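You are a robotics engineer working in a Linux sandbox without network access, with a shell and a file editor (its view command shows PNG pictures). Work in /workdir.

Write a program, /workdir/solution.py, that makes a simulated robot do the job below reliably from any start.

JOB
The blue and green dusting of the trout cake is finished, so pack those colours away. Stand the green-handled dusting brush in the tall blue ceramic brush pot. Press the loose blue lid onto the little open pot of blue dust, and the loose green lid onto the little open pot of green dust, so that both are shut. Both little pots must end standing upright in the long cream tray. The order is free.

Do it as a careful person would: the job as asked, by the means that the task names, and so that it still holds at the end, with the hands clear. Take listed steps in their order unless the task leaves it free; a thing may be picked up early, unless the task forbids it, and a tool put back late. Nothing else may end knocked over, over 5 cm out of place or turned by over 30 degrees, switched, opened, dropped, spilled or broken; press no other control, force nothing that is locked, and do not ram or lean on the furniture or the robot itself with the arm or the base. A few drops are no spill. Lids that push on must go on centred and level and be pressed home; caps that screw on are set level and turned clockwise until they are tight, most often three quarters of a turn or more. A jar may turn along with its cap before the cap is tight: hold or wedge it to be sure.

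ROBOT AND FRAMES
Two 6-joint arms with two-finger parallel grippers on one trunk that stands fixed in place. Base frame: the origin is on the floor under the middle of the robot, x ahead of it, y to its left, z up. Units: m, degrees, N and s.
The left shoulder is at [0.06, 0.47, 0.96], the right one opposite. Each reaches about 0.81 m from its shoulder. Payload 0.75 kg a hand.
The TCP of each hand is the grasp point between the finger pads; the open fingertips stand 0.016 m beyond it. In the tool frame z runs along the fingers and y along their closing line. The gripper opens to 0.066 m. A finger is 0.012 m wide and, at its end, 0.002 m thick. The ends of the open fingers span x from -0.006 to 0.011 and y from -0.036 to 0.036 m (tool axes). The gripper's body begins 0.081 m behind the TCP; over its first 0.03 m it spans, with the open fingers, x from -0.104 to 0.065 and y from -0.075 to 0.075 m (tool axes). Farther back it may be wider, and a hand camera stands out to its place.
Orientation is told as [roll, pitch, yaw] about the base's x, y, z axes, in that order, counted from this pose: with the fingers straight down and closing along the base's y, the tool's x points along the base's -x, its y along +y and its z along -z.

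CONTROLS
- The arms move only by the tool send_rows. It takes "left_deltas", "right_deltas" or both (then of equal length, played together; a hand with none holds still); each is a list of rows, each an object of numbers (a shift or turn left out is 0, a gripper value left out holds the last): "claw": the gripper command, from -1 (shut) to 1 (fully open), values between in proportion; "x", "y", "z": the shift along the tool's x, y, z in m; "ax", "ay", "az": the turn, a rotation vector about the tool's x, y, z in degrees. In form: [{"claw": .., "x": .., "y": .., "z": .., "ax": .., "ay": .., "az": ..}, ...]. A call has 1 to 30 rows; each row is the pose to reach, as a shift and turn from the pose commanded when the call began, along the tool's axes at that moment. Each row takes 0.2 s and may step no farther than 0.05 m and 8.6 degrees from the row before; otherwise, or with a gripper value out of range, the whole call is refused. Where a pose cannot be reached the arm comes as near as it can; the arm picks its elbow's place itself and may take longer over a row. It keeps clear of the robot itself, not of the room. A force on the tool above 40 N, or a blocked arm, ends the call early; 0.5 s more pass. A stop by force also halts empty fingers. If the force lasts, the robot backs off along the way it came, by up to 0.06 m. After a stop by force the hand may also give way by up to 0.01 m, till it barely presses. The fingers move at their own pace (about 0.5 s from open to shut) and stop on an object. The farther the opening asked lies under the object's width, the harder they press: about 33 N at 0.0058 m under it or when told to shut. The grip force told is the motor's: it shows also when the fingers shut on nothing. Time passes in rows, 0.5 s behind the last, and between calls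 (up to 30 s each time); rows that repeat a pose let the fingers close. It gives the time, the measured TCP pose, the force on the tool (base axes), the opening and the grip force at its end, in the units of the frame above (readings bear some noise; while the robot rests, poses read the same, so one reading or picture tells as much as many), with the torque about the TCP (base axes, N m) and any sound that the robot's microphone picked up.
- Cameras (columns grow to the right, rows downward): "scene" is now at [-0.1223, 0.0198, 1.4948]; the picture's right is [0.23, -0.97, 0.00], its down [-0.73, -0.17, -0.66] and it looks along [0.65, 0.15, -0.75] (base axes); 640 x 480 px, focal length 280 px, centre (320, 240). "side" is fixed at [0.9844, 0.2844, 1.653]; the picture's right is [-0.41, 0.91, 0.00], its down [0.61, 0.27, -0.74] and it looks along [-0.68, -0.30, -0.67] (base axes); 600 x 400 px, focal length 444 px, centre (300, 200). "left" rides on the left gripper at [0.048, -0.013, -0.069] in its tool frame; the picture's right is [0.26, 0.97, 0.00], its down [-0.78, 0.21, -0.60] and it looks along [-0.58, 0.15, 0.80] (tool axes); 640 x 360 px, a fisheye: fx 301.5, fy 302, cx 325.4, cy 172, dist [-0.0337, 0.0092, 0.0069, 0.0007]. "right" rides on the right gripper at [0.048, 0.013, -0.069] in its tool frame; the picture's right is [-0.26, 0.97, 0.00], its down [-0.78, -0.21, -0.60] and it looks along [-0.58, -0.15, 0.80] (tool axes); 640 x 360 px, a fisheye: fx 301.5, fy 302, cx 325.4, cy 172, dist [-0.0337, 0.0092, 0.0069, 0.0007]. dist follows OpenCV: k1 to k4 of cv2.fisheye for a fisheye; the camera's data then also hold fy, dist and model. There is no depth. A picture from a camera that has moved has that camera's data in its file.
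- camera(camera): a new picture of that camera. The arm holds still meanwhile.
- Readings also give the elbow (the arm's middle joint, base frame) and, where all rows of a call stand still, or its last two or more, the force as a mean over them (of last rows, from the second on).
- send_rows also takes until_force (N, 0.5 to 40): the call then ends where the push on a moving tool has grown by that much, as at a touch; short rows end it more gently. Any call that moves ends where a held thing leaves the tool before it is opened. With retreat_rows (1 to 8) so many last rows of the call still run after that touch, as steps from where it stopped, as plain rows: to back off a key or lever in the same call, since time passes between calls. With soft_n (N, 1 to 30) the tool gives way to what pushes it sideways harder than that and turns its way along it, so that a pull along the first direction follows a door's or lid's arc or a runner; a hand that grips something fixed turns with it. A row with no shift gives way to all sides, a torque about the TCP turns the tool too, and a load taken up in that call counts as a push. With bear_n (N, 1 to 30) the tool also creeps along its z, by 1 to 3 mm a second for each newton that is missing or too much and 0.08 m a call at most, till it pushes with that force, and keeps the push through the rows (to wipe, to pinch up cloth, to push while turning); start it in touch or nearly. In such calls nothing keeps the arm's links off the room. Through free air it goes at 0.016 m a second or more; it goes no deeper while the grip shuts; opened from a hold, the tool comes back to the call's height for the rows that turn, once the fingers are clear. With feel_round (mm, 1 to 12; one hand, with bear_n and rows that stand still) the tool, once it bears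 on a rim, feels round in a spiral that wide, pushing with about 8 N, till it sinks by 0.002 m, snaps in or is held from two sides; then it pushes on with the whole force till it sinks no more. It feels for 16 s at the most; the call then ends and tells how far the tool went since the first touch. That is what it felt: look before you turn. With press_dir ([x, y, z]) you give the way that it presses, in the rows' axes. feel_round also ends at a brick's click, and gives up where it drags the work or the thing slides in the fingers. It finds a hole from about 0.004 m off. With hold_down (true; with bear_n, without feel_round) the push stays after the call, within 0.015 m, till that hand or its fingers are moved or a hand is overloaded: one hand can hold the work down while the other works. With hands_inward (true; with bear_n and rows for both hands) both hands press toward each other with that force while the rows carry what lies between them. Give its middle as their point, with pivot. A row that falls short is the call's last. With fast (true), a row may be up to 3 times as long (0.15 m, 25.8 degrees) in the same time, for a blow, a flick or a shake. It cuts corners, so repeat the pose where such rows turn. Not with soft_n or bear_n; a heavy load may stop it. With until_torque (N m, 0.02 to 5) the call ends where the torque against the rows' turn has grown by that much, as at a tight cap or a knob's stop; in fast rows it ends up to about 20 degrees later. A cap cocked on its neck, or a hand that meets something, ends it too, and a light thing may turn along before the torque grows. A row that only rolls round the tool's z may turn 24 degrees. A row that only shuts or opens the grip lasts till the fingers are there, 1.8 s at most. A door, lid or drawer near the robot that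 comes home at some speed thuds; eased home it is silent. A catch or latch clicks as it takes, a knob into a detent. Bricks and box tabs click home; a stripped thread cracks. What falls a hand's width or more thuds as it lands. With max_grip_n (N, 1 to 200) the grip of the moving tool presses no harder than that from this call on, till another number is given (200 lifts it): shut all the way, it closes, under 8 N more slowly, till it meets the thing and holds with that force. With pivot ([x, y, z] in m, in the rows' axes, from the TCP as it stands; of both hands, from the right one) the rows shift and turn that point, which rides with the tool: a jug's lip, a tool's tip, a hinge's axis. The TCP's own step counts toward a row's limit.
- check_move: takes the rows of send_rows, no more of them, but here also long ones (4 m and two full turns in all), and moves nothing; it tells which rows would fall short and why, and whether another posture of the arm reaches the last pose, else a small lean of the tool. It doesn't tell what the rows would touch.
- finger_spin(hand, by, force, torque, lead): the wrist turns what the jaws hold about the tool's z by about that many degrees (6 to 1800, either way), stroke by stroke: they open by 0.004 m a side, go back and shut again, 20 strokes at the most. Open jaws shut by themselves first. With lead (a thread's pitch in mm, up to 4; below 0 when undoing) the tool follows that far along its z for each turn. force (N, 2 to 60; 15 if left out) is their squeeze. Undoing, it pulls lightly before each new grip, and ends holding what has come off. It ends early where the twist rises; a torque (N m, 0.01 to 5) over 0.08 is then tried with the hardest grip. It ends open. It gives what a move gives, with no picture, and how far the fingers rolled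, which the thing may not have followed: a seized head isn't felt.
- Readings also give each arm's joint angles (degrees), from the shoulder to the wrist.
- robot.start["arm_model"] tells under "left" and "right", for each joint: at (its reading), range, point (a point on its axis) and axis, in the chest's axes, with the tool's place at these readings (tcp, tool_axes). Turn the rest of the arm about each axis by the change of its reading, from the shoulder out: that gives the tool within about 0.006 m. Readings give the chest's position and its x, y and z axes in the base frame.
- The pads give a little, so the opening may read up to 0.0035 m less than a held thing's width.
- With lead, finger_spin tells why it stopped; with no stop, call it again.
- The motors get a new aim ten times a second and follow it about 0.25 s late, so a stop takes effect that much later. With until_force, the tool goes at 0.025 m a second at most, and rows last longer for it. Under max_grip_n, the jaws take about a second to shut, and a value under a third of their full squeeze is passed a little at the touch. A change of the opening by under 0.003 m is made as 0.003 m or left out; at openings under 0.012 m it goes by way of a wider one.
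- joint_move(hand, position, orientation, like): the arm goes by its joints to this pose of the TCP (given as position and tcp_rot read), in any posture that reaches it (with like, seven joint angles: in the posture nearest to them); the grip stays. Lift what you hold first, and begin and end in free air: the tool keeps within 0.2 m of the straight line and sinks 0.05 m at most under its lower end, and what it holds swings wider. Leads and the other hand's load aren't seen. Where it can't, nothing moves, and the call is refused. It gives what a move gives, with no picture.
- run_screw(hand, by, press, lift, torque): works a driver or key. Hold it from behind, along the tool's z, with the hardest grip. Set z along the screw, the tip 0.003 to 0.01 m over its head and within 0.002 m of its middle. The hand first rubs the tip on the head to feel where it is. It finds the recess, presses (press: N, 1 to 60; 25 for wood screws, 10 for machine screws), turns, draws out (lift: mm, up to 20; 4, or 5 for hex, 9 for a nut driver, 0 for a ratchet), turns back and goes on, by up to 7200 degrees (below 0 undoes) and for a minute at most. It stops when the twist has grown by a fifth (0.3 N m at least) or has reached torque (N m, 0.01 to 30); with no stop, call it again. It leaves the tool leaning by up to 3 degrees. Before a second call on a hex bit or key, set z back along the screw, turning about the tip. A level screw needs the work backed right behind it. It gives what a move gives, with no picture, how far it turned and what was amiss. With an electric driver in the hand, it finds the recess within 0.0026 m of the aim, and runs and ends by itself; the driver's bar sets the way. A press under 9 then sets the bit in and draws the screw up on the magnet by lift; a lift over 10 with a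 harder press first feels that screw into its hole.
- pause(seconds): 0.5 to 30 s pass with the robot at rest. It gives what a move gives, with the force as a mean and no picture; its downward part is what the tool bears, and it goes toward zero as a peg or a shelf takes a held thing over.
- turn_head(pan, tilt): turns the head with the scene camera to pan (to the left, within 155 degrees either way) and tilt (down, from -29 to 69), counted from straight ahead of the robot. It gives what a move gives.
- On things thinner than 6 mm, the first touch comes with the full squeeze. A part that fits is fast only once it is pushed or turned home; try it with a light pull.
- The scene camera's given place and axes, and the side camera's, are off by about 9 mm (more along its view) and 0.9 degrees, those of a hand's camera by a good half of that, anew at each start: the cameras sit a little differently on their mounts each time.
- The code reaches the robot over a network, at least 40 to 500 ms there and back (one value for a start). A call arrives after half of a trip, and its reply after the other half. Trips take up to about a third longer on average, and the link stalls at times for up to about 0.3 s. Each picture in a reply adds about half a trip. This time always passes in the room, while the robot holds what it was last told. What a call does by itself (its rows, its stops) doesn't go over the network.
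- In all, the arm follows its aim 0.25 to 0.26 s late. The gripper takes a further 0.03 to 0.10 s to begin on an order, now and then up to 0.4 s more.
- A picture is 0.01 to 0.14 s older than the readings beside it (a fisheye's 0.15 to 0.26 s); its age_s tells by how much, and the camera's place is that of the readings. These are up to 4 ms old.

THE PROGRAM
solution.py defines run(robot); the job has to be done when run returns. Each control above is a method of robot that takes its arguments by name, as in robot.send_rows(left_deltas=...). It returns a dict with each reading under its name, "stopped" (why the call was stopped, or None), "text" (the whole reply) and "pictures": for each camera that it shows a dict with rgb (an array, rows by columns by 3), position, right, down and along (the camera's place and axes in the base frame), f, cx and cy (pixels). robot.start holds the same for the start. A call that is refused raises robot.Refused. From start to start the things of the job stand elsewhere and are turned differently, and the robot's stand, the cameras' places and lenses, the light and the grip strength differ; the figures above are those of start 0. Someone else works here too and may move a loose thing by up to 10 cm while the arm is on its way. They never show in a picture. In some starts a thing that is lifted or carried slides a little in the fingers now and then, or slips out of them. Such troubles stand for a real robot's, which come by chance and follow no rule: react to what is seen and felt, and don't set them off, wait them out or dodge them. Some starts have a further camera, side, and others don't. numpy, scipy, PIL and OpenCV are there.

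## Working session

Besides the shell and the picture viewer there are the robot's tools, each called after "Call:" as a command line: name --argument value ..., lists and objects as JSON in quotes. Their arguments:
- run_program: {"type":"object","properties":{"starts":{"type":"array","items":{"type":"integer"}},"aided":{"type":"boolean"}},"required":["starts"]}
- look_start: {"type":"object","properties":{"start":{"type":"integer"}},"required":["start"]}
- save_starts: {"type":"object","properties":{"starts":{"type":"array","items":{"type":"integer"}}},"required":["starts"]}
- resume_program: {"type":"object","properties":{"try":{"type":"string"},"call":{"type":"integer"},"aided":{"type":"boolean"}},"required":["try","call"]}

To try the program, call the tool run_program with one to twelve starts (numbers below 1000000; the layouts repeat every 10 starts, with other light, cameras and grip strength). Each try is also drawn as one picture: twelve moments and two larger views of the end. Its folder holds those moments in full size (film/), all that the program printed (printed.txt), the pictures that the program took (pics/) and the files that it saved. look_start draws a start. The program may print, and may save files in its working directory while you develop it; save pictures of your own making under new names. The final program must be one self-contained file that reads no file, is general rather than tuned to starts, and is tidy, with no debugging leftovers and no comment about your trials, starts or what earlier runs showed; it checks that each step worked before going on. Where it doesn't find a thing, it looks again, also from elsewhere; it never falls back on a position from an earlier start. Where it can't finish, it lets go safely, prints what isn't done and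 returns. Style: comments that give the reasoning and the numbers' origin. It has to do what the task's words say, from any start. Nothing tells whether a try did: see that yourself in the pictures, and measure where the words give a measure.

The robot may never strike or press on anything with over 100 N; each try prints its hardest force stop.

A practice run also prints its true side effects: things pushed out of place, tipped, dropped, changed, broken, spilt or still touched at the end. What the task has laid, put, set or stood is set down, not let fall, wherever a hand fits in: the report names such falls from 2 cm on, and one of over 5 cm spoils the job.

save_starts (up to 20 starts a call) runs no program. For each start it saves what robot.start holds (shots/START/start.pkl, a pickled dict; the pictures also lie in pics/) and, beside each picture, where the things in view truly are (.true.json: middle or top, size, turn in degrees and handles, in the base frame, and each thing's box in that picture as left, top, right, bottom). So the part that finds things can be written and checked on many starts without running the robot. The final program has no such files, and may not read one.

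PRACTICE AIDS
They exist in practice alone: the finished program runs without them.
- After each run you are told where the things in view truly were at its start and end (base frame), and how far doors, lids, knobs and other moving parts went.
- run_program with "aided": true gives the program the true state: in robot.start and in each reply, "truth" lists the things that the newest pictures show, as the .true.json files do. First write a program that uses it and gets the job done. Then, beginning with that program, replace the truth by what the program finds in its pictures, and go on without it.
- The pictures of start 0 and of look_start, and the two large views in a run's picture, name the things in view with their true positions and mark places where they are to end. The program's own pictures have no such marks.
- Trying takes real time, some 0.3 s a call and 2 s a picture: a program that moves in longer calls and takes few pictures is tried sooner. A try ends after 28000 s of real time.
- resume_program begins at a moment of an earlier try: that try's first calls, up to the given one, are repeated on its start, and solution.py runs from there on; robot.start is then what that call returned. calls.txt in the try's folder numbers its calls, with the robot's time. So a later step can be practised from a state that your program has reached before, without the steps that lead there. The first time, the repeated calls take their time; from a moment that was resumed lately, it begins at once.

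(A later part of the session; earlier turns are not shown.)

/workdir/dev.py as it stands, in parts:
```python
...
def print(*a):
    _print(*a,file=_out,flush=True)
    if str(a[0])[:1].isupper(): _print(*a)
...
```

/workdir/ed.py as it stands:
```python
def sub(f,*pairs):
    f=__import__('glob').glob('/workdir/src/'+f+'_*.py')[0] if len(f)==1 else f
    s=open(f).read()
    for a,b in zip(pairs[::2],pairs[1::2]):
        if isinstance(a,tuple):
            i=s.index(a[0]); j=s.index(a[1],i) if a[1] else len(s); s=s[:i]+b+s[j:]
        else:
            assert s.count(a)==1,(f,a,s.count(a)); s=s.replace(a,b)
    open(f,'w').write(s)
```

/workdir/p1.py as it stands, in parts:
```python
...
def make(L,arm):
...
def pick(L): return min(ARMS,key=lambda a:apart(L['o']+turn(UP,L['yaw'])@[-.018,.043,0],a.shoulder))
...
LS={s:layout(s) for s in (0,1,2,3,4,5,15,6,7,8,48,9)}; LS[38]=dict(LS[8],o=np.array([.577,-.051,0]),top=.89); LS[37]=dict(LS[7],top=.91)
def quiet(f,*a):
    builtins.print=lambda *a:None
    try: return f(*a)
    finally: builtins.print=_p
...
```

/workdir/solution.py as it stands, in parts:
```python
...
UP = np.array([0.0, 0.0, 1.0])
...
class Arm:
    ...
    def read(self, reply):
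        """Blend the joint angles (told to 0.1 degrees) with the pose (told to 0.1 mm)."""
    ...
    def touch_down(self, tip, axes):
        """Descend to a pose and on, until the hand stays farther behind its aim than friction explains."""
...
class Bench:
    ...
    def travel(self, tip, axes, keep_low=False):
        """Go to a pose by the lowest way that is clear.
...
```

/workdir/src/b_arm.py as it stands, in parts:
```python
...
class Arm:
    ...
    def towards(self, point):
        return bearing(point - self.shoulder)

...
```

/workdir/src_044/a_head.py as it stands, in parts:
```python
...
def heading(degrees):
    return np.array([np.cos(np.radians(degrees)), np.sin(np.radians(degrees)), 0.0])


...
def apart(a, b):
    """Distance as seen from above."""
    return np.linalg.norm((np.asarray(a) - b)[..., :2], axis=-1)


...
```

```bash
cd /workdir && cat > x7.py <<'E'
from p1 import *
for s in (15,1,3,38,2):
    L=LS[s]; row=[]
    for d in (0,.03,.05,.07,.1):
        p=make(L,pick(L)); p.jar.top=p.jar.top+heading(p.arm.towards(p.jar.top))*d
        def f(*h):
            try: return quiet(p.plan_brush,p.grip,p.bristles,*h)[0]
            except Trouble: return None
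        row.append((int(1e3*apart(p.jar.top,p.arm.shoulder)),f(),bool(f([(1,30)]))))
    print(s,*row)
E
python3 x7.py
```

```text
15 (575, (1, 30), True) (605, (1, 30), True) (625, (1, 30), True) (645, (1, 20), False) (675, (1, 10), False)
1 (562, (1, 30), True) (592, (1, 30), True) (612, (1, 30), True) (632, (1, 20), False) (662, (1, 20), False)
3 (578, (1, 30), True) (608, (1, 30), True) (628, (1, 20), False) (648, (1, 20), False) (678, (1, 10), False)
38 (449, (1, 10), False) (479, (1, 10), False) (499, (1, 10), False) (519, (1, 10), False) (549, (1, 10), False)
2 (340, (1, 30), True) (370, (1, 30), True) (390, (1, 30), True) (410, (1, 30), True) (440, (1, 30), True)
```

```bash
cd /workdir && grep -nE '^(top|tray|  known|==|Trouble: the tray|board)' runs/047_start1/dev.txt | cut -c1-70 | sed -n '1,50p'; grep -nE '^(top|tray|  known|==)' runs/047_start9/dev.txt | cut -c1-70 | head -40; grep -nE -B2 -A4 'fit.* 0.0 view' runs/047_start9/dev.txt | cut -c1-100 | head -20
```

```text
4:top 0.8986950607214531 left [ 0.   0.1 -0.3 -0.2  0.1  4.2  0.2 -0.1
5:board [583.1, 467.3, 947.7] 121.0 0.48
6:board [585.1, 465.3, 947.7] 121.375 0.34
9:tray [620.1, 184.3, 912.7] 111.0 0.29 view 7
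14:== shut green 66.1
35:== stow green 137.5
36:board [588.4, 468.7, 947.7] 121.375 0.31
37:tray [618.6, 184.1, 912.7] 112.0 0.38 view 32
38:  known [621.6, 187.1, 912.7] 109.5 0.39
49:== stow green 190.6
50:board [587.1, 468.5, 947.7] 121.375 0.32
51:tray [621.9, 186.4, 912.7] 109.0 0.41 view 41
52:  known [621.9, 186.4, 912.7] 109.0 0.41
81:== shut blue 332.7
102:== stow blue 391.0
103:board [586.4, 465.3, 947.7] 121.0 0.33
104:tray [621.6, 186.1, 912.7] 109.5 0.37 view 86
105:  known [621.6, 186.1, 912.7] 109.5 0.37
122:== stand_brush 458.9
132:== stand_brush 505.5
149:== stand_brush 596.4
164:== inspect_tray 662.5
165:board [586.1, 466.4, 947.7] 121.0 0.33
166:tray [621.9, 185.4, 912.7] 109.5 0.22 view 128
167:  known [621.9, 185.4, 912.7] 109.5 0.22
170:top 0.899472703285246 left [ 0.   0.  -0.3 -0.2  0.1  4.2  0.2 -0.
171:board [583.1, 467.3, 948.5] 121.0 0.5
172:board [585.1, 465.3, 948.5] 121.0 0.37
175:tray [479.1, 415.3, 913.5] 47.5 0.18 view 135
178:== stow green 735.9
179:board [586.9, 467.1, 948.5] 120.625 0.34
180:tray [621.6, 186.8, 913.5] 109.0 0.24 view 150
181:board [584.7, 467.9, 948.5] 121.0 0.38
182:tray [483.6, 348.8, 913.5] 138.5 0.21 view 150
183:Trouble: the tray was not found.
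184:== stow green 792.0
185:board [586.7, 468.4, 948.5] 120.625 0.34
186:tray [618.6, 186.8, 913.5] 111.0 0.24 view 159
187:board [584.6, 465.6, 948.5] 121.0 0.39
188:tray [477.6, 351.8, 913.5] 138.0 0.2 view 159
189:Trouble: the tray was not found.
190:== stow green 833.3
191:board [586.6, 467.2, 948.5] 120.625 0.34
192:tray [621.6, 186.8, 913.5] 109.0 0.23 view 168
193:board [587.6, 468.0, 948.5] 120.25 0.38
194:tray [483.6, 348.8, 913.5] 138.5 0.21 view 168
195:Trouble: the tray was not found.
196:== stow blue 874.6
197:board [588.1, 468.4, 948.5] 120.625 0.34
198:tray [618.6, 186.8, 913.5] 111.0 0.23 view 177
4:top 0.9092402159640156 left [ 0.  -0.1 -0.1 -2.2 -0.3  1.4  0.2  0.1
9:tray [535.8, 114.5, 923.2] 81.5 0.39 view 7
14:== shut green 76.7
36:== stow green 158.5
38:tray [538.4, 120.5, 923.2] 81.0 0.5 view 32
39:  known [538.4, 120.5, 923.2] 81.0 0.5
50:== stow green 217.2
52:tray [539.2, 118.5, 923.2] 80.5 0.5 view 41
53:  known [539.2, 118.5, 923.2] 80.5 0.5
82:== shut blue 376.3
103:== stow blue 443.0
105:tray [537.1, 112.2, 923.2] 81.0 0.38 view 85
106:  known [537.1, 112.2, 923.2] 81.0 0.38
124:== stand_brush 522.2
134:== stand_brush 573.3
151:== stand_brush 673.2
176:== inspect_tray 791.5
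178:tray [538.6, 119.4, 923.2] 81.0 0.3 view 133
179:  known [538.6, 116.4, 923.2] 81.0 0.26
56-jar [351.5, 21.9, 909.2] 0.83 view 48
57-  spot the green shut pot 0.02 [500.0, 95.7, 913.2] 0.02
58:  fit the green shut pot [500.0, 95.7, 913.2] 0.0 view 45
59-  spot the green shut pot 0.15 [485.7, 0.8, 909.2] 0.21
60-jar [351.8, 21.9, 909.2] 0.81 view 53
61-jar [352.0, 21.7, 909.2] 0.81 view 55
62-jar [351.2, 22.1, 909.2] 0.79 view 57
```

```bash
cd /workdir && python3 - <<'E'
from ed import sub
sub('f','''        self.board = self.tray = None
''','''        self.board = None
        self.tray = earlier and earlier.tray  # with pots in it, it is harder to find anew
''')
sub('g','''        pot.foot = place
        self.travel(pot.foot + UP * 0.025 - at_tray''','''        self.travel(place + UP * 0.025 - at_tray''',
'''        arm.touch_down(pot.foot - at_tray @ self.held, at_tray)
        self.blocked.pop()
''','''        arm.touch_down(place - at_tray @ self.held, at_tray)
        self.blocked.pop()
        pot.foot = place
''')
E
./mk final && awk 'length>120{print FILENAME": "FNR}' solution.py; grep -nE '#dev|\bmm\(|\bsay\(|truth|open\(|pickle|imwrite|jar_from_head' solution.py; diff final_044.py solution.py
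```

```text
1668 solution.py
380a381,385
>     def pass_through(self, postures):
>         """From the first of these joint angles by way of the others, without a halt."""
>         legs = [self.swing(a, b, 0.025) for a, b in zip(postures, postures[1:]) if (a != b).any()]
>         self.follow(sum(legs, []), learn=True)
> 
925c930,932
<         self.board = self.tray = None
---
>         self.board = None
>         self.tray = earlier and earlier.tray  # with pots in it, it is harder to find anew
>         self.head_error = None  # where the head's camera sees the jar, from where the hand's does
937c944
<         fingers, views = [], []
---
>         from_head, fingers, views = head_view(arm.robot), [], []
951a959
>         self.match_head(from_head)
976c984
<     def clearance(self, poses, opening=None, ignored=()):
---
>     def clearance(self, poses, opening=None, blocks=None):
981c989,993
<         return np.min([block.distance(points) for block in self.blocks(ignored)], axis=(0, 2))
---
>         return np.min([block.distance(points) for block in blocks or self.blocks()], axis=(0, 2))
> 
>     def may_meet_jar(self, poses):
>         """Whether the hand would come within 10 mm of the jar, if someone moved that as far as they may."""
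>         return self.clearance(poses, blocks=[Block(self.jar.top, radius=JAR_RADIUS + 0.1)]).min() < 0.01
989,990c1001,1006
<     def travel(self, tip, axes):
<         """Go to a pose by the lowest way that is clear, so that what slips has not far to fall."""
---
>     def travel(self, tip, axes, keep_low=False):
>         """Go to a pose by the lowest way that is clear.
> 
>         The jar tips at a touch, and someone may put it in the way. So near it the hand stays over its rim, and
>         looks before it comes down. With keep_low it looks first instead, so that what slips has not far to fall.
>         """
999c1015
<             path = arm.swing(over_start, over_goal, 0.015)
---
>             poses = [arm.true_pose(joints) for joints in arm.swing(over_start, over_goal, 0.015)]
1001c1017
<             if self.clearance([arm.true_pose(joints) for joints in path]).min() > min(0.01, *rooms - 0.001):
---
>             if self.clearance(poses).min() > min(0.01, *rooms - 0.001) and (keep_low or not self.may_meet_jar(poses)):
1004,1005c1020,1026
<         legs = [arm.swing(a, b, 0.025) for a, b in zip(stops, stops[1:]) if (a != b).any()]
<         arm.follow(sum(legs, []), learn=True)
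---
>         if self.may_meet_jar([(tip, axes)]):
>             if not keep_low:
>                 arm.pass_through(stops[:3])
>                 stops = stops[2:]
>             if self.jar_has_moved():
>                 raise Trouble("the brush pot has been moved")
>         arm.pass_through(stops)
1091c1112,1113
<         if share > FITS and score + share > 1:  # the fainter its colour, the better its outline must fit
---
>         # The fainter its colour, the better its outline must fit; less well if it was just found at about that place.
>         if share > (SHOWS if level and apart(foot, near) < 0.005 else FITS) and score + share > 1:
1153a1176,1191
>     def match_head(self, view):
>         """The fingers often hide the jar, so the head watches it too. Its camera's error is taken from this picture."""
>         foot = self.spot_jar([view], 0.06)
>         self.head_error = None if foot is None else at_height(foot - self.jar.top, 0)
> 
>     def jar_has_moved(self):
>         """Whether the jar now shows in another place, which is then noted. None if the arm hides it."""
>         foot = None if self.head_error is None else self.spot_jar([head_view(self.arm.robot)], 0.15, SHOWS)
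>         foot = self.spot_jar([self.arm.look()], 0.13, SHOWS) if foot is None else foot - self.head_error
>         if foot is None:
>             return None
>         moved = apart(foot, self.jar.top) > 0.018  # half the mouth's radius
>         if moved:
>             self.jar.top = foot + UP * JAR_HEIGHT
>         return moved
> 
1184,1188c1222,1225
<         self.taken_from = None     # the pose in which the hand took what it holds
<         self.held = None           # the foot of a held lid or pot, from the fingertips in tool axes
<         self.width = None          # of the held thing
<         self.jar_from_head = None  # where the head's camera last saw the jar
<         self.blocked = []          # places in the tray that the hand did not get down to
---
>         self.taken_from = None  # the pose in which the hand took what it holds
>         self.held = None        # the foot of a held lid or pot, from the fingertips in tool axes
>         self.width = None       # of the held thing
>         self.blocked = []       # places in the tray that the hand did not get down to
1193c1230
<     def best_pose(self, tip, lean, thing, usual=None):
---
>     def best_pose(self, tip, lean, thing, ample=0.01, usual=None):
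1196c1233
<         The merit is the clearance, up to an ample 10 mm, less 1 mm for each 20 degrees that the
---
>         The merit is the clearance, up to what is ample, less 1 mm for each 20 degrees that the
1199c1236
<         asides = np.arange(-70, 71, 10)
---
>         asides = np.arange(-70, 71, 5)
1202c1239,1241
<         rooms = self.clearance(poses, AJAR, [thing]).clip(None, 0.01)
---
>         # The fingertips are the hand's lowest part, so the surface that they may touch is not in the way.
>         blocks = [block for block in self.blocks(ignored=[thing]) if block.top[2] > tip[2] + 0.004]
>         rooms = self.clearance(poses, AJAR, blocks).clip(None, ample)
1209c1248
<     def plan_carries(self, thing, source, targets, lean_cost, usual_yaw=None):
---
>     def plan_carries(self, thing, source, targets, lean_cost, **at_the_source):
1214c1253
<         starts = [(lean, *self.best_pose(source, lean, thing, usual_yaw)) for lean in range(10, 59, 4)]
---
>         starts = [(lean, *self.best_pose(source, lean, thing, **at_the_source)) for lean in range(10, 59, 4)]
1330c1369
<         usual_yaw = facing + wrapped(self.board.yaw + 90 - facing, 180) if along < 0.13 else None
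---
>         usual = facing + wrapped(self.board.yaw + 90 - facing, 180) if along < 0.13 else None
1332c1371,1372
<         return self.plan_carries(lid, lid.foot + UP * 0.004, [pot.foot + UP * SHUT_LID], 2e-4, usual_yaw)[0][1:]
---
>         # Both were just measured to 1 mm, so 2 mm of room between finger and pot will do.
>         return self.plan_carries(lid, lid.foot, [pot.foot + UP * SHUT_LID], 2e-4, ample=0.002, usual=usual)[0][1:]
1362c1402
<                 self.travel(aside, axes)
---
>                 self.travel(aside, axes, keep_low=True)
1364c1404
<         self.travel(pot.foot + UP * LID_HOVER - axes @ self.held + nudge, poised(axes))
---
>         self.travel(pot.foot + UP * LID_HOVER - axes @ self.held + nudge, poised(axes), keep_low=True)
1439,1440c1479
<         pot.foot = place
<         self.travel(pot.foot + UP * 0.025 - at_tray @ self.held, poised(at_tray))
---
>         self.travel(place + UP * 0.025 - at_tray @ self.held, poised(at_tray), keep_low=True)
1443c1482
<         arm.touch_down(pot.foot - at_tray @ self.held, at_tray)
---
>         arm.touch_down(place - at_tray @ self.held, at_tray)
1444a1484
>         pot.foot = place
1488,1496c1528,1543
<     def jar_has_moved(self):
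<         """The fingers hide the jar, so the head watches it. Its camera's errors cancel in a difference."""
<         before, now = self.jar_from_head, self.spot_jar([head_view(self.arm.robot)], 0.15, 0.35)
<         if now is None or (before is not None and apart(before, now) < 0.018):  # half the mouth's radius
<             return False
<         self.jar_from_head = now
<         if before is not None:
<             self.jar.top = self.jar.top + now - before
<         return before is not None
---
>     def carry_brush(self, grip, bristles, hold):
>         """Bring the brush over the jar, wherever that is by then. Returns the pose in which it will stand inside."""
>         hidden = self.head_error is None  # then the head is no judge of whether the jar is still there
>         for _ in range(TRIES):
>             *_, standing, over, inside = self.plan_brush(grip, bristles, [hold])
>             self.travel(over, standing)
>             self.check_grip("the brush")
>             moved = self.jar_has_moved()
>             if moved is None and not hidden:
>                 self.withdraw()
>                 if self.jar_has_moved() is None:
>                     raise Trouble("the brush pot is no longer to be seen")
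>                 hidden = True
>             elif not moved:
>                 return inside, standing
>         raise Trouble("the brush pot does not stay in its place")
1515c1562
<         self.jar_from_head = self.spot_jar([head_view(arm.robot)], 0.06)
---
>         self.match_head(head_view(arm.robot))
1527,1532d1573
<         for _ in range(TRIES):
<             self.check_grip("the brush")
<             *_, standing, over, inside = self.plan_brush(grip, bristles, [hold])
<             self.travel(over, standing)
<             if not self.jar_has_moved():
<                 break
1533a1575
>         inside, standing = self.carry_brush(grip, bristles, hold)
```

```bash
cd /workdir && cp -r src src_048 2>/dev/null; cp solution.py final_048.py; wc solution.py; python -c "import ast;ast.parse(open('solution.py').read())"; md5sum solution.py; grep -n -i -E "open\(|truth|imwrite|pickle|debug|DEV" solution.py | head -20; ls
```

```text
 1668 11140 86873 solution.py
29c6f7def37771f9e436c6080d68c625  solution.py
__pycache__
a.txt
b.txt
ba.py
ba0.pkl
ba2.pkl
ba2.py
ba4.pkl
c1.py
c2.py
c3.py
c4.py
cam.py
dev.py
e1.py
e10.py
e11.py
e2.py
e3.py
e4.py
e5.py
e6.py
e7.py
e8.py
e9.py
ed.py
ex.py
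exp.py
exp2.py
exp3.py
exp4.py
exp5.py
exp6.py
final_044.py
final_048.py
fing.py
h1.py
h2.py
h3.py
h4.py
h5.py
h6.pkl
h6.py
j1.py
k1.py
k2.py
k3.py
k4.py
k5.py
k6.py
k7.py
k8.py
kin.py
lib0.py
mk
mont.py
mounts.pkl
o.png
off.py
p1.py
p1_after.txt
p1_before.txt
p2.py
p3.py
p4.py
p5.py
p6.py
p7.py
pics
plot.py
q1.py
q2.py
q3.py
q4.py
runs
sc.py
shots
solution.py
src
src_026
src_027
src_032
src_033
src_041
src_043
src_044
src_048
st.py
start0
t1.py
t10.py
t2.py
t3.py
t4.py
t5.py
t6.py
t7.py
t8.py
t9.py
tr.py
tray.pkl
v1.py
w1.py
w10.py
w2.py
w3.py
w4.py
w5.py
w6.py
w7.py
w8.py
w9.py
x1.py
x2.pkl
x2.py
x3.py
x4.py
x5.py
x6.py
x7.py
```

Call:
run_program --starts '[1020,1021,1022,1023,1024,1025,1026,1027,1028,1029,1030,1031]'

```text
start 1020: the program ran to its end; ended at 434 s after 238 calls; force stops 0; side effects: none; picture: runs/048_start1020/film.png
truly, at the start (base frame, m): dusting brush middle [0.377, 0.164, 0.905], turned 2.0 degrees; brush pot middle [0.38, 0.027, 0.951], turned 89.0 degrees; blue dust pot middle [0.619, 0.192, 0.961], turned 56.0 degrees; pot tray top [0.512, 0.162, 0.902], turned -84.0 degrees; green dust pot middle [0.582, 0.278, 0.961], turned 30.0 degrees; pink dust pot middle [0.401, -0.248, 0.913], turned 109.0 degrees; green pot lid middle [0.531, 0.311, 0.949], turned 89.0 degrees; pot tray middle [0.512, 0.162, 0.906], turned -84.0 degrees; work sheet middle [0.481, -0.224, 0.899], its own corners [[0.638, -0.415, 0.899], [0.614, -0.015, 0.899], [0.324, -0.033, 0.899], [0.348, -0.432, 0.899]], 100% lying open; mixing dish middle [0.536, -0.209, 0.906], turned 89.0 degrees; blue pot lid middle [0.641, 0.24, 0.949], turned 89.0 degrees
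truly, at the end (base frame, m): dusting brush middle [0.399, 0.019, 0.997], turned -124.0 degrees; brush pot middle [0.38, 0.026, 0.951], turned 89.0 degrees; blue dust pot middle [0.501, 0.153, 0.917], turned 47.0 degrees; pot tray top [0.512, 0.162, 0.902], turned -84.0 degrees; green dust pot middle [0.518, 0.103, 0.917], turned 11.0 degrees; trout cake middle [0.618, 0.427, 0.987], turned 115.0 degrees; pink dust pot middle [0.401, -0.248, 0.913], turned 109.0 degrees; wooden turntable middle [0.583, 0.45, 0.926], turned to 0.6 degrees (shut 0.0, open 360.0); cake board middle [0.63, 0.429, 0.941], turned 115.0 degrees; work sheet middle [0.481, -0.224, 0.899], its own corners [[0.638, -0.415, 0.899], [0.614, -0.015, 0.899], [0.324, -0.033, 0.899], [0.348, -0.432, 0.899]], 100% lying open; mixing dish middle [0.536, -0.209, 0.906], turned 89.0 degrees
truly, parts that move: wooden turntable turns from 0 (shut) to 360 (open) degrees: -0 at the start, -0.1 to 0.8 on the way, 0.6 at the end
Both pots are shut and stand in the tray; the brush stands in its pot.

start 1021: the program ran to its end; ended at 456 s after 244 calls; force stops 0; side effects: none; picture: runs/048_start1021/film.png
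truly, at the start (base frame, m): dusting brush middle [0.365, 0.174, 0.911], turned 9.0 degrees; brush pot middle [0.45, 0.065, 0.957], turned -174.0 degrees; blue dust pot middle [0.602, 0.23, 0.966], turned 63.0 degrees; pot tray top [0.616, 0.185, 0.907], turned 111.0 degrees; green dust pot middle [0.556, 0.311, 0.966], turned 37.0 degrees; green pot lid middle [0.502, 0.338, 0.955], turned 96.0 degrees; pink dust pot middle [0.436, -0.232, 0.919], turned 116.0 degrees; trout cake middle [0.574, 0.463, 0.992], turned 121.0 degrees; blue pot lid middle [0.618, 0.28, 0.955], turned 96.0 degrees; wooden turntable middle [0.537, 0.482, 0.931], turned to -0.0 degrees (shut 0.0, open 360.0); cake board middle [0.586, 0.467, 0.946], turned 121.0 degrees; work sheet middle [0.513, -0.199, 0.904], its own corners [[0.691, -0.37, 0.905], [0.621, 0.023, 0.905], [0.336, -0.027, 0.904], [0.405, -0.421, 0.904]], 100% lying open; pot tray middle [0.616, 0.185, 0.911], turned 111.0 degrees
truly, at the end (base frame, m): dusting brush middle [0.47, 0.06, 1.002], turned -131.0 degrees; brush pot middle [0.45, 0.065, 0.957], turned -174.0 degrees; blue dust pot middle [0.666, 0.127, 0.922], turned 69.0 degrees; pot tray top [0.616, 0.185, 0.907], turned 111.0 degrees; green dust pot middle [0.615, 0.127, 0.922], turned 18.0 degrees; trout cake middle [0.575, 0.465, 0.992], turned 123.0 degrees; wooden turntable middle [0.537, 0.482, 0.931], turned to 2.1 degrees (shut 0.0, open 360.0); cake board middle [0.586, 0.468, 0.946], turned 123.0 degrees; pink dust pot middle [0.436, -0.232, 0.919], turned 116.0 degrees; work sheet middle [0.513, -0.199, 0.904], its own corners [[0.691, -0.37, 0.905], [0.621, 0.023, 0.905], [0.336, -0.027, 0.904], [0.405, -0.421, 0.904]], 100% lying open
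truly, parts that move: wooden turntable turns from 0 (shut) to 360 (open) degrees: -0 at the start, -0 to 2.5 on the way, 2.1 at the end
Both pots are shut and stand in the tray; the brush stands in its pot.

start 1022: the program ran to its end; ended at 431 s after 229 calls; force stops 0; side effects: none; picture: runs/048_start1022/film.png
truly, at the start (base frame, m): dusting brush middle [0.323, -0.557, 0.912], turned -2.0 degrees; brush pot middle [0.316, -0.694, 0.958], turned 85.0 degrees; blue dust pot middle [0.566, -0.547, 0.968], turned 52.0 degrees; pot tray top [0.549, -0.624, 0.909], turned 110.0 degrees; green dust pot middle [0.536, -0.458, 0.968], turned 26.0 degrees; teal pot lid middle [0.392, 0.378, 0.933], turned 85.0 degrees; teal dust pot middle [0.392, 0.378, 0.92], turned 85.0 degrees; white pot lid middle [0.386, 0.299, 0.933], turned 85.0 degrees; white dust pot middle [0.386, 0.299, 0.92], turned 85.0 degrees; green pot lid middle [0.488, -0.422, 0.956], turned 85.0 degrees; trout cake middle [0.582, -0.312, 0.994], turned 110.0 degrees; yellow pot lid middle [0.379, 0.219, 0.933], turned 85.0 degrees; yellow dust pot middle [0.379, 0.219, 0.92], turned 85.0 degrees; wooden turntable middle [0.549, -0.286, 0.933], turned to -0.0 degrees (shut 0.0, open 360.0); ramekin middle [0.578, 0.444, 0.929], turned 85.0 degrees; cake board middle [0.594, -0.311, 0.948], turned 110.0 degrees
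truly, at the end (base frame, m): dusting brush middle [0.334, -0.703, 1.004], turned -141.0 degrees; brush pot middle [0.316, -0.694, 0.958], turned 85.0 degrees; blue dust pot middle [0.591, -0.68, 0.924], turned 40.0 degrees; pot tray top [0.549, -0.624, 0.909], turned 110.0 degrees; green dust pot middle [0.547, -0.653, 0.924], turned 6.0 degrees; teal pot lid middle [0.392, 0.378, 0.933], turned 85.0 degrees; teal dust pot middle [0.392, 0.378, 0.92], turned 85.0 degrees; white pot lid middle [0.386, 0.299, 0.933], turned 85.0 degrees; white dust pot middle [0.386, 0.299, 0.92], turned 85.0 degrees; yellow pot lid middle [0.379, 0.219, 0.933], turned 85.0 degrees; yellow dust pot middle [0.379, 0.219, 0.92], turned 85.0 degrees; trout cake middle [0.583, -0.312, 0.994], turned 111.0 degrees; ramekin middle [0.578, 0.444, 0.929], turned 85.0 degrees; green pot lid middle [0.547, -0.653, 0.937], turned 46.0 degrees; wooden turntable middle [0.549, -0.286, 0.933], turned to 0.9 degrees (shut 0.0, open 360.0); pot tray middle [0.549, -0.624, 0.913], turned 110.0 degrees
truly, parts that move: wooden turntable turns from 0 (shut) to 360 (open) degrees: -0 at the start, -0 to 1.5 on the way, 0.9 at the end
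Both pots are shut and stand in the tray; the brush stands in its pot.

start 1023: the program ran to its end; ended at 567 s after 253 calls; force stops 0; side effects: none; picture: runs/048_start1023/film.png
truly, at the start (base frame, m): dusting brush middle [0.391, 0.134, 0.905], turned 2.0 degrees; brush pot middle [0.392, -0.004, 0.95], turned 89.0 degrees; blue dust pot middle [0.633, 0.158, 0.96], turned 56.0 degrees; pot tray top [0.563, 0.104, 0.901], turned -74.0 degrees; green dust pot middle [0.597, 0.245, 0.96], turned 30.0 degrees; pink dust pot middle [0.41, -0.279, 0.913], turned 109.0 degrees; green pot lid middle [0.547, 0.278, 0.949], turned 89.0 degrees; work sheet middle [0.49, -0.256, 0.898], its own corners [[0.644, -0.449, 0.899], [0.625, -0.049, 0.899], [0.336, -0.063, 0.898], [0.355, -0.462, 0.898]], 100% lying open; trout cake middle [0.635, 0.393, 0.986], turned 114.0 degrees; wooden turntable middle [0.6, 0.417, 0.925], turned to -0.0 degrees (shut 0.0, open 360.0); mixing dish middle [0.545, -0.242, 0.905], turned 89.0 degrees; pot tray middle [0.563, 0.104, 0.905], turned -74.0 degrees; blue pot lid middle [0.655, 0.206, 0.949], turned 89.0 degrees; pink pot lid middle [0.457, -0.155, 0.901], turned 89.0 degrees; cake board middle [0.647, 0.395, 0.94], turned 114.0 degrees
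truly, at the end (base frame, m): dusting brush middle [0.412, -0.008, 0.995], turned -119.0 degrees; brush pot middle [0.392, -0.004, 0.95], turned 89.0 degrees; blue dust pot middle [0.543, 0.096, 0.916], turned 48.0 degrees; pot tray top [0.563, 0.104, 0.901], turned -74.0 degrees; green dust pot middle [0.561, 0.052, 0.916], turned 13.0 degrees; pink dust pot middle [0.41, -0.279, 0.913], turned 109.0 degrees; trout cake middle [0.636, 0.394, 0.986], turned 115.0 degrees; wooden turntable middle [0.6, 0.417, 0.925], turned to 1.7 degrees (shut 0.0, open 360.0); work sheet middle [0.49, -0.256, 0.898], its own corners [[0.644, -0.449, 0.899], [0.625, -0.049, 0.899], [0.336, -0.063, 0.898], [0.355, -0.462, 0.898]], 100% lying open; cake board middle [0.648, 0.396, 0.94], turned 115.0 degrees; mixing dish middle [0.545, -0.242, 0.905], turned 89.0 degrees; pink pot lid middle [0.457, -0.155, 0.901], turned 89.0 degrees
truly, parts that move: wooden turntable turns from 0 (shut) to 360 (open) degrees: -0 at the start, -0 to 2.2 on the way, 1.7 at the end
Both pots are shut and stand in the tray; the brush stands in its pot.

start 1024: the program ran to its end; ended at 428 s after 238 calls; force stops 0; side effects: none; picture: runs/048_start1024/film.png
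truly, at the start (base frame, m): dusting brush middle [0.325, 0.21, 0.904], turned 6.0 degrees; brush pot middle [0.336, 0.073, 0.95], turned 93.0 degrees; blue dust pot middle [0.564, 0.252, 0.96], turned 60.0 degrees; pot tray top [0.515, 0.155, 0.901], turned -161.0 degrees; green dust pot middle [0.522, 0.336, 0.96], turned 34.0 degrees; green pot lid middle [0.47, 0.365, 0.948], turned 93.0 degrees; pink dust pot middle [0.374, -0.201, 0.912], turned 113.0 degrees; trout cake middle [0.549, 0.487, 0.986], turned 118.0 degrees; blue pot lid middle [0.583, 0.301, 0.948], turned 93.0 degrees; wooden turntable middle [0.512, 0.508, 0.925], turned to -0.0 degrees (shut 0.0, open 360.0); work sheet middle [0.453, -0.171, 0.898], its own corners [[0.621, -0.352, 0.898], [0.572, 0.045, 0.898], [0.285, 0.009, 0.898], [0.334, -0.388, 0.898]], 100% lying open; pot tray middle [0.515, 0.155, 0.905], turned -161.0 degrees; cake board middle [0.561, 0.489, 0.94], turned 118.0 degrees
truly, at the end (base frame, m): dusting brush middle [0.355, 0.064, 0.995], turned -137.0 degrees; brush pot middle [0.336, 0.071, 0.95], turned 94.0 degrees; blue dust pot middle [0.534, 0.143, 0.916], turned 46.0 degrees; pot tray top [0.515, 0.155, 0.901], turned -161.0 degrees; green dust pot middle [0.473, 0.14, 0.916], turned 12.0 degrees; trout cake middle [0.549, 0.488, 0.986], turned 119.0 degrees; wooden turntable middle [0.512, 0.508, 0.925], turned to 1.2 degrees (shut 0.0, open 360.0); cake board middle [0.561, 0.49, 0.94], turned 119.0 degrees; pink dust pot middle [0.374, -0.201, 0.912], turned 113.0 degrees; work sheet middle [0.453, -0.171, 0.898], its own corners [[0.621, -0.352, 0.898], [0.572, 0.045, 0.898], [0.285, 0.009, 0.898], [0.334, -0.388, 0.898]], 100% lying open; green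 pot lid middle [0.473, 0.14, 0.929], turned 27.0 degrees
truly, parts that move: wooden turntable turns from 0 (shut) to 360 (open) degrees: -0 at the start, -0 to 1.6 on the way, 1.2 at the end
Both pots are shut and stand in the tray; the brush stands in its pot.

start 1025: the program ran to its end; ended at 469 s after 233 calls; force stops 0; side effects: none; picture: runs/048_start1025/film.png
truly, at the start (base frame, m): dusting brush middle [0.34, 0.115, 0.901], turned 10.0 degrees; brush pot middle [0.36, -0.021, 0.947], turned 97.0 degrees; blue dust pot middle [0.576, 0.172, 0.956], turned 64.0 degrees; pot tray top [0.62, 0.108, 0.897], turned -34.0 degrees; green dust pot middle [0.529, 0.253, 0.956], turned 38.0 degrees; green pot lid middle [0.474, 0.279, 0.945], turned 97.0 degrees; pink dust pot middle [0.416, -0.291, 0.909], turned 117.0 degrees; trout cake middle [0.546, 0.406, 0.982], turned 122.0 degrees; wooden turntable middle [0.508, 0.424, 0.921], turned to -0.0 degrees (shut 0.0, open 360.0); cake board middle [0.557, 0.409, 0.936], turned 122.0 degrees; work sheet middle [0.492, -0.257, 0.894], its own corners [[0.672, -0.427, 0.895], [0.597, -0.034, 0.895], [0.312, -0.088, 0.894], [0.387, -0.481, 0.894]], 100% lying open; blue pot lid middle [0.592, 0.223, 0.945], turned 97.0 degrees; mixing dish middle [0.545, -0.236, 0.902], turned 97.0 degrees; pink pot lid middle [0.446, -0.162, 0.897], turned 97.0 degrees
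truly, at the end (base frame, m): dusting brush middle [0.379, -0.027, 0.992], turned -105.0 degrees; brush pot middle [0.36, -0.021, 0.947], turned 97.0 degrees; blue dust pot middle [0.676, 0.064, 0.912], turned 66.0 degrees; pot tray top [0.62, 0.108, 0.897], turned -34.0 degrees; green dust pot middle [0.609, 0.089, 0.912], turned 14.0 degrees; trout cake middle [0.546, 0.407, 0.982], turned 123.0 degrees; wooden turntable middle [0.508, 0.424, 0.921], turned to 1.4 degrees (shut 0.0, open 360.0); pink dust pot middle [0.416, -0.291, 0.909], turned 117.0 degrees; cake board middle [0.558, 0.41, 0.936], turned 123.0 degrees; work sheet middle [0.492, -0.257, 0.894], its own corners [[0.672, -0.427, 0.895], [0.597, -0.034, 0.895], [0.312, -0.088, 0.894], [0.387, -0.481, 0.894]], 100% lying open; black dust pot middle [0.252, 0.797, 0.908], turned 97.0 degrees; mixing dish middle [0.545, -0.236, 0.902], turned 97.0 degrees; pink pot lid middle [0.446, -0.162, 0.897], turned 97.0 degrees
truly, parts that move: wooden turntable turns from 0 (shut) to 360 (open) degrees: -0 at the start, -0 to 1.4 on the way, 1.4 at the end
Both pots are shut and stand in the tray; the brush stands in its pot.

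start 1026: the program ran to its end; ended at 441 s after 240 calls; force stops 0; side effects: none; picture: runs/048_start1026/film.png
truly, at the start (base frame, m): dusting brush middle [0.409, 0.204, 0.912], turned 1.0 degrees; brush pot middle [0.41, 0.067, 0.958], turned 89.0 degrees; blue dust pot middle [0.651, 0.227, 0.968], turned 56.0 degrees; pot tray top [0.595, 0.146, 0.909], turned -159.0 degrees; green dust pot middle [0.616, 0.314, 0.968], turned 30.0 degrees; green pot lid middle [0.566, 0.348, 0.956], turned 89.0 degrees; pink dust pot middle [0.426, -0.209, 0.92], turned 109.0 degrees; work sheet middle [0.507, -0.186, 0.906], its own corners [[0.66, -0.38, 0.907], [0.643, 0.02, 0.906], [0.353, 0.007, 0.906], [0.371, -0.392, 0.906]], 100% lying open; trout cake middle [0.654, 0.462, 0.994], turned 114.0 degrees; pot tray middle [0.595, 0.146, 0.913], turned -159.0 degrees
truly, at the end (base frame, m): dusting brush middle [0.43, 0.061, 1.003], turned -115.0 degrees; brush pot middle [0.41, 0.066, 0.958], turned 88.0 degrees; blue dust pot middle [0.524, 0.139, 0.924], turned 42.0 degrees; pot tray top [0.595, 0.146, 0.909], turned -159.0 degrees; green dust pot middle [0.574, 0.125, 0.924], turned 12.0 degrees; trout cake middle [0.654, 0.462, 0.994], turned 113.0 degrees; pink dust pot middle [0.426, -0.209, 0.92], turned 109.0 degrees; wooden turntable middle [0.619, 0.486, 0.933], turned to -0.1 degrees (shut 0.0, open 360.0); cake board middle [0.666, 0.464, 0.948], turned 113.0 degrees; work sheet middle [0.507, -0.186, 0.906], its own corners [[0.66, -0.38, 0.907], [0.643, 0.02, 0.906], [0.353, 0.007, 0.906], [0.371, -0.392, 0.906]], 100% lying open
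truly, parts that move: wooden turntable turns from 0 (shut) to 360 (open) degrees: -0 at the start, -0.3 to 0.8 on the way, -0.1 at the end
Both pots are shut and stand in the tray; the brush stands in its pot.

start 1027: the program ran to its end; ended at 551 s after 248 calls; force stops 0; side effects: none; picture: runs/048_start1027/film.png
truly, at the start (base frame, m): dusting brush middle [0.42, 0.216, 0.902], turned 0.0 degrees; brush pot middle [0.418, 0.079, 0.948], turned 87.0 degrees; blue dust pot middle [0.662, 0.235, 0.958], turned 54.0 degrees; pot tray top [0.663, 0.177, 0.899], turned 12.0 degrees; green dust pot middle [0.629, 0.323, 0.958], turned 28.0 degrees; green pot lid middle [0.579, 0.357, 0.946], turned 87.0 degrees; pink dust pot middle [0.43, -0.197, 0.91], turned 107.0 degrees; work sheet middle [0.511, -0.175, 0.896], its own corners [[0.661, -0.372, 0.897], [0.651, 0.028, 0.896], [0.361, 0.021, 0.896], [0.371, -0.379, 0.896]], 100% lying open; blue pot lid middle [0.686, 0.282, 0.946], turned 87.0 degrees
truly, at the end (base frame, m): dusting brush middle [0.438, 0.074, 0.993], turned -122.0 degrees; brush pot middle [0.418, 0.079, 0.948], turned 87.0 degrees; blue dust pot middle [0.641, 0.139, 0.914], turned 47.0 degrees; pot tray top [0.663, 0.177, 0.899], turned 12.0 degrees; green dust pot middle [0.595, 0.137, 0.914], turned 54.0 degrees; trout cake middle [0.67, 0.471, 0.984], turned 113.0 degrees; pink dust pot middle [0.43, -0.197, 0.91], turned 107.0 degrees; wooden turntable middle [0.636, 0.495, 0.923], turned to 0.4 degrees (shut 0.0, open 360.0); cake board middle [0.682, 0.472, 0.938], turned 113.0 degrees
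truly, parts that move: wooden turntable turns from 0 (shut) to 360 (open) degrees: -0 at the start, -0 to 0.6 on the way, 0.4 at the end
Both pots are shut and stand in the tray; the brush stands in its pot.

start 1028: the program ran to its end; ended at 494 s after 239 calls; force stops 0; side effects: none; picture: runs/048_start1028/film.png
truly, at the start (base frame, m): dusting brush middle [0.324, -0.157, 0.916], turned -3.0 degrees; brush pot middle [0.391, -0.277, 0.962], turned -115.0 degrees; blue dust pot middle [0.567, -0.151, 0.971], turned 51.0 degrees; pot tray top [0.582, -0.206, 0.912], turned 157.0 degrees; green dust pot middle [0.538, -0.061, 0.971], turned 25.0 degrees; black pot lid middle [0.385, 0.529, 0.937], turned 84.0 degrees; black dust pot middle [0.385, 0.529, 0.923], turned 84.0 degrees; yellow dust pot middle [0.393, 0.618, 0.923], turned 84.0 degrees; flat brush middle [0.389, -0.401, 0.913], turned -90.0 degrees; white pot lid middle [0.401, 0.698, 0.937], turned 84.0 degrees; pink pot lid middle [0.368, -0.45, 0.912], turned 84.0 degrees; white dust pot middle [0.401, 0.698, 0.923], turned 84.0 degrees; water glass middle [0.571, 0.58, 0.947], turned 84.0 degrees; teal pot lid middle [0.409, 0.777, 0.937], turned 84.0 degrees; pink dust pot middle [0.311, -0.57, 0.924], turned 104.0 degrees; teal dust pot middle [0.409, 0.777, 0.923], turned 84.0 degrees
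truly, at the end (base frame, m): dusting brush middle [0.404, -0.261, 1.007], turned -26.0 degrees; brush pot middle [0.391, -0.277, 0.962], turned -115.0 degrees; blue dust pot middle [0.659, -0.218, 0.927], turned 48.0 degrees; green dust pot middle [0.611, -0.239, 0.927], turned 8.0 degrees; black pot lid middle [0.385, 0.529, 0.937], turned 84.0 degrees; pink dust pot middle [0.311, -0.57, 0.924], turned 104.0 degrees; black dust pot middle [0.385, 0.529, 0.923], turned 84.0 degrees; pink pot lid middle [0.368, -0.45, 0.912], turned 84.0 degrees; flat brush middle [0.389, -0.401, 0.913], turned -90.0 degrees; work sheet middle [0.393, -0.553, 0.909], its own corners [[0.532, -0.757, 0.91], [0.544, -0.357, 0.91], [0.254, -0.349, 0.909], [0.242, -0.748, 0.909]], 100% lying open; yellow dust pot middle [0.393, 0.618, 0.923], turned 84.0 degrees; mixing dish middle [0.449, -0.543, 0.917], turned 84.0 degrees; white pot lid middle [0.401, 0.698, 0.937], turned 84.0 degrees; white dust pot middle [0.401, 0.698, 0.923], turned 84.0 degrees; water glass middle [0.571, 0.58, 0.947], turned 84.0 degrees; teal pot lid middle [0.409, 0.777, 0.937], turned 84.0 degrees
truly, parts that move: wooden turntable turns from 0 (shut) to 360 (open) degrees: -0 at the start, -0.3 to 0.8 on the way, 0.4 at the end
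Both pots are shut and stand in the tray; the brush stands in its pot.

start 1029: the program ran to its end; ended at 469 s after 235 calls; force stops 0; side effects: none; picture: runs/048_start1029/film.png
truly, at the start (base frame, m): dusting brush middle [0.341, 0.157, 0.914], turned 4.0 degrees; brush pot middle [0.347, 0.019, 0.96], turned 91.0 degrees; blue dust pot middle [0.581, 0.191, 0.97], turned 58.0 degrees; pot tray top [0.53, 0.104, 0.91], turned 79.0 degrees; green dust pot middle [0.542, 0.276, 0.97], turned 32.0 degrees; pink dust pot middle [0.376, -0.255, 0.922], turned 111.0 degrees; green pot lid middle [0.491, 0.307, 0.958], turned 91.0 degrees; work sheet middle [0.456, -0.229, 0.908], its own corners [[0.618, -0.415, 0.908], [0.582, -0.017, 0.908], [0.294, -0.042, 0.908], [0.329, -0.441, 0.908]], 100% lying open; pot tray middle [0.53, 0.104, 0.914], turned 79.0 degrees; blue pot lid middle [0.602, 0.239, 0.958], turned 91.0 degrees; mixing dish middle [0.51, -0.213, 0.915], turned 91.0 degrees; trout cake middle [0.574, 0.426, 0.995], turned 116.0 degrees; wooden turntable middle [0.538, 0.448, 0.934], turned to -0.0 degrees (shut 0.0, open 360.0); pink pot lid middle [0.419, -0.129, 0.91], turned 91.0 degrees; cake board middle [0.586, 0.428, 0.949], turned 116.0 degrees
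truly, at the end (base frame, m): dusting brush middle [0.368, 0.016, 1.005], turned -100.0 degrees; brush pot middle [0.347, 0.019, 0.96], turned 91.0 degrees; blue dust pot middle [0.496, 0.044, 0.926], turned 61.0 degrees; pot tray top [0.53, 0.104, 0.91], turned 79.0 degrees; green dust pot middle [0.538, 0.072, 0.926], turned 14.0 degrees; trout cake middle [0.574, 0.427, 0.995], turned 117.0 degrees; wooden turntable middle [0.538, 0.448, 0.934], turned to 1.0 degrees (shut 0.0, open 360.0); pink dust pot middle [0.376, -0.255, 0.922], turned 111.0 degrees; cake board middle [0.586, 0.429, 0.949], turned 117.0 degrees; work sheet middle [0.456, -0.229, 0.908], its own corners [[0.618, -0.415, 0.908], [0.582, -0.017, 0.908], [0.294, -0.042, 0.908], [0.329, -0.441, 0.908]], 100% lying open; mixing dish middle [0.51, -0.213, 0.915], turned 91.0 degrees; pink pot lid middle [0.419, -0.129, 0.91], turned 91.0 degrees
truly, parts that move: wooden turntable turns from 0 (shut) to 360 (open) degrees: -0 at the start, -0 to 1.1 on the way, 1 at the end
Both pots are shut and stand in the tray; the brush stands in its pot.

start 1030: the program ran to its end; ended at 481 s after 240 calls; force stops 0; side effects: none; picture: runs/048_start1030/film.png
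truly, at the start (base frame, m): dusting brush middle [0.377, 0.164, 0.897], turned 2.0 degrees; brush pot middle [0.38, 0.027, 0.943], turned 89.0 degrees; blue dust pot middle [0.619, 0.192, 0.953], turned 56.0 degrees; pot tray top [0.512, 0.162, 0.894], turned -84.0 degrees; green dust pot middle [0.582, 0.278, 0.953], turned 30.0 degrees; green pot lid middle [0.531, 0.311, 0.941], turned 89.0 degrees; pink dust pot middle [0.401, -0.248, 0.905], turned 109.0 degrees; pot tray middle [0.512, 0.162, 0.898], turned -84.0 degrees; trout cake middle [0.618, 0.427, 0.978], turned 114.0 degrees; work sheet middle [0.481, -0.224, 0.891], its own corners [[0.638, -0.415, 0.891], [0.614, -0.015, 0.891], [0.324, -0.033, 0.891], [0.348, -0.432, 0.891]], 100% lying open; wooden turntable middle [0.583, 0.45, 0.918], turned to -0.0 degrees (shut 0.0, open 360.0); blue pot lid middle [0.641, 0.24, 0.941], turned 89.0 degrees; mixing dish middle [0.536, -0.209, 0.898], turned 89.0 degrees; cake board middle [0.63, 0.429, 0.933], turned 114.0 degrees
truly, at the end (base frame, m): dusting brush middle [0.399, 0.02, 0.988], turned -125.0 degrees; brush pot middle [0.38, 0.026, 0.943], turned 90.0 degrees; blue dust pot middle [0.501, 0.147, 0.909], turned 48.0 degrees; pot tray top [0.512, 0.162, 0.894], turned -84.0 degrees; green dust pot middle [0.525, 0.103, 0.909], turned 14.0 degrees; trout cake middle [0.619, 0.428, 0.978], turned 116.0 degrees; pink dust pot middle [0.401, -0.248, 0.905], turned 109.0 degrees; wooden turntable middle [0.583, 0.45, 0.918], turned to 1.6 degrees (shut 0.0, open 360.0); cake board middle [0.631, 0.43, 0.933], turned 116.0 degrees; work sheet middle [0.481, -0.224, 0.891], its own corners [[0.638, -0.415, 0.891], [0.614, -0.015, 0.891],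 [0.324, -0.033, 0.891], [0.348, -0.432, 0.891]], 100% lying open; mixing dish middle [0.536, -0.209, 0.898], turned 89.0 degrees
truly, parts that move: wooden turntable turns from 0 (shut) to 360 (open) degrees: -0 at the start, -0 to 1.6 on the way, 1.6 at the end
Both pots are shut and stand in the tray; the brush stands in its pot.

start 1031: the program ran to its end; ended at 540 s after 241 calls; force stops 0; side effects: none; picture: runs/048_start1031/film.png
truly, at the start (base frame, m): dusting brush middle [0.365, 0.174, 0.913], turned 9.0 degrees; brush pot middle [0.45, 0.065, 0.959], turned -174.0 degrees; blue dust pot middle [0.602, 0.23, 0.969], turned 63.0 degrees; pot tray top [0.616, 0.185, 0.909], turned 111.0 degrees; green dust pot middle [0.556, 0.311, 0.969], turned 37.0 degrees; green pot lid middle [0.502, 0.338, 0.957], turned 96.0 degrees; pink dust pot middle [0.436, -0.232, 0.921], turned 116.0 degrees; trout cake middle [0.574, 0.463, 0.994], turned 121.0 degrees; blue pot lid middle [0.618, 0.28, 0.957], turned 96.0 degrees; wooden turntable middle [0.537, 0.482, 0.933], turned to -0.0 degrees (shut 0.0, open 360.0); cake board middle [0.586, 0.467, 0.948], turned 121.0 degrees; work sheet middle [0.513, -0.199, 0.907], its own corners [[0.691, -0.37, 0.907], [0.621, 0.023, 0.907], [0.336, -0.027, 0.906], [0.405, -0.421, 0.907]], 100% lying open; pot tray middle [0.616, 0.185, 0.913], turned 111.0 degrees
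truly, at the end (base frame, m): dusting brush middle [0.47, 0.063, 1.004], turned -135.0 degrees; brush pot middle [0.45, 0.065, 0.959], turned -174.0 degrees; blue dust pot middle [0.657, 0.147, 0.925], turned 45.0 degrees; pot tray top [0.616, 0.185, 0.909], turned 111.0 degrees; green dust pot middle [0.622, 0.108, 0.925], turned 23.0 degrees; trout cake middle [0.575, 0.464, 0.994], turned 122.0 degrees; wooden turntable middle [0.537, 0.482, 0.933], turned to 1.2 degrees (shut 0.0, open 360.0); cake board middle [0.586, 0.468, 0.948], turned 122.0 degrees; pink dust pot middle [0.436, -0.232, 0.921], turned 116.0 degrees; work sheet middle [0.513, -0.199, 0.907], its own corners [[0.691, -0.37, 0.907], [0.621, 0.023, 0.907], [0.336, -0.027, 0.906], [0.405, -0.421, 0.907]], 100% lying open
truly, parts that move: wooden turntable turns from 0 (shut) to 360 (open) degrees: -0 at the start, -0 to 1.6 on the way, 1.2 at the end
Both pots are shut and stand in the tray; the brush stands in its pot.
```

```bash
cd /workdir && ls runs/048_start1020 runs/048_start1020/film; ls runs/048_start1020/pics | tail -20; for s in $(seq 1020 1031); do echo "== $s"; cat runs/048_start$s/printed.txt | head; done; tail -30 runs/048_start1020/calls.txt
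```

```text
runs/048_start1020:
calls.txt
film
film.png
pics
printed.txt
solution.py

runs/048_start1020/film:
00_0s.png
01_14s.png
02_34s.png
03_82s.png
04_108s.png
05_138s.png
06_171s.png
07_202s.png
08_253s.png
09_323s.png
10_369s.png
11_434s.png
240_left.json
240_left.png
245_scene.json
245_scene.png
246_left.json
246_left.png
253_scene.json
253_scene.png
259_left.json
259_left.png
261_left.json
261_left.png
264_left.json
264_left.png
266_left.json
266_left.png
268_left.json
268_left.png
270_left.json
270_left.png
== 1020
Both pots are shut and stand in the tray; the brush stands in its pot.
== 1021
Both pots are shut and stand in the tray; the brush stands in its pot.
== 1022
Both pots are shut and stand in the tray; the brush stands in its pot.
== 1023
Both pots are shut and stand in the tray; the brush stands in its pot.
== 1024
Both pots are shut and stand in the tray; the brush stands in its pot.
== 1025
Both pots are shut and stand in the tray; the brush stands in its pot.
== 1026
Both pots are shut and stand in the tray; the brush stands in its pot.
== 1027
Both pots are shut and stand in the tray; the brush stands in its pot.
== 1028
Both pots are shut and stand in the tray; the brush stands in its pot.
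== 1029
Both pots are shut and stand in the tray; the brush stands in its pot.
== 1030
Both pots are shut and stand in the tray; the brush stands in its pot.
== 1031
Both pots are shut and stand in the tray; the brush stands in its pot.
209 366.3 s camera
210 369.5 s send_rows
211 376.1 s send_rows
212 377.1 s send_rows
213 377.1 s camera
214 377.3 s camera
215 380.1 s send_rows
216 382.2 s send_rows
217 383.6 s send_rows
218 385.8 s send_rows
219 392.4 s send_rows
220 394.2 s send_rows
221 394.3 s camera
222 398.6 s send_rows
223 400.0 s send_rows
224 403.4 s send_rows
225 410.0 s send_rows
226 410.8 s send_rows
227 410.9 s camera
228 414.0 s send_rows
229 414.1 s camera
230 417.1 s send_rows
231 417.2 s camera
232 421.6 s send_rows
233 421.6 s camera
234 424.5 s send_rows
235 424.6 s camera
236 427.4 s send_rows
237 427.5 s camera
238 434.1 s send_rows
```

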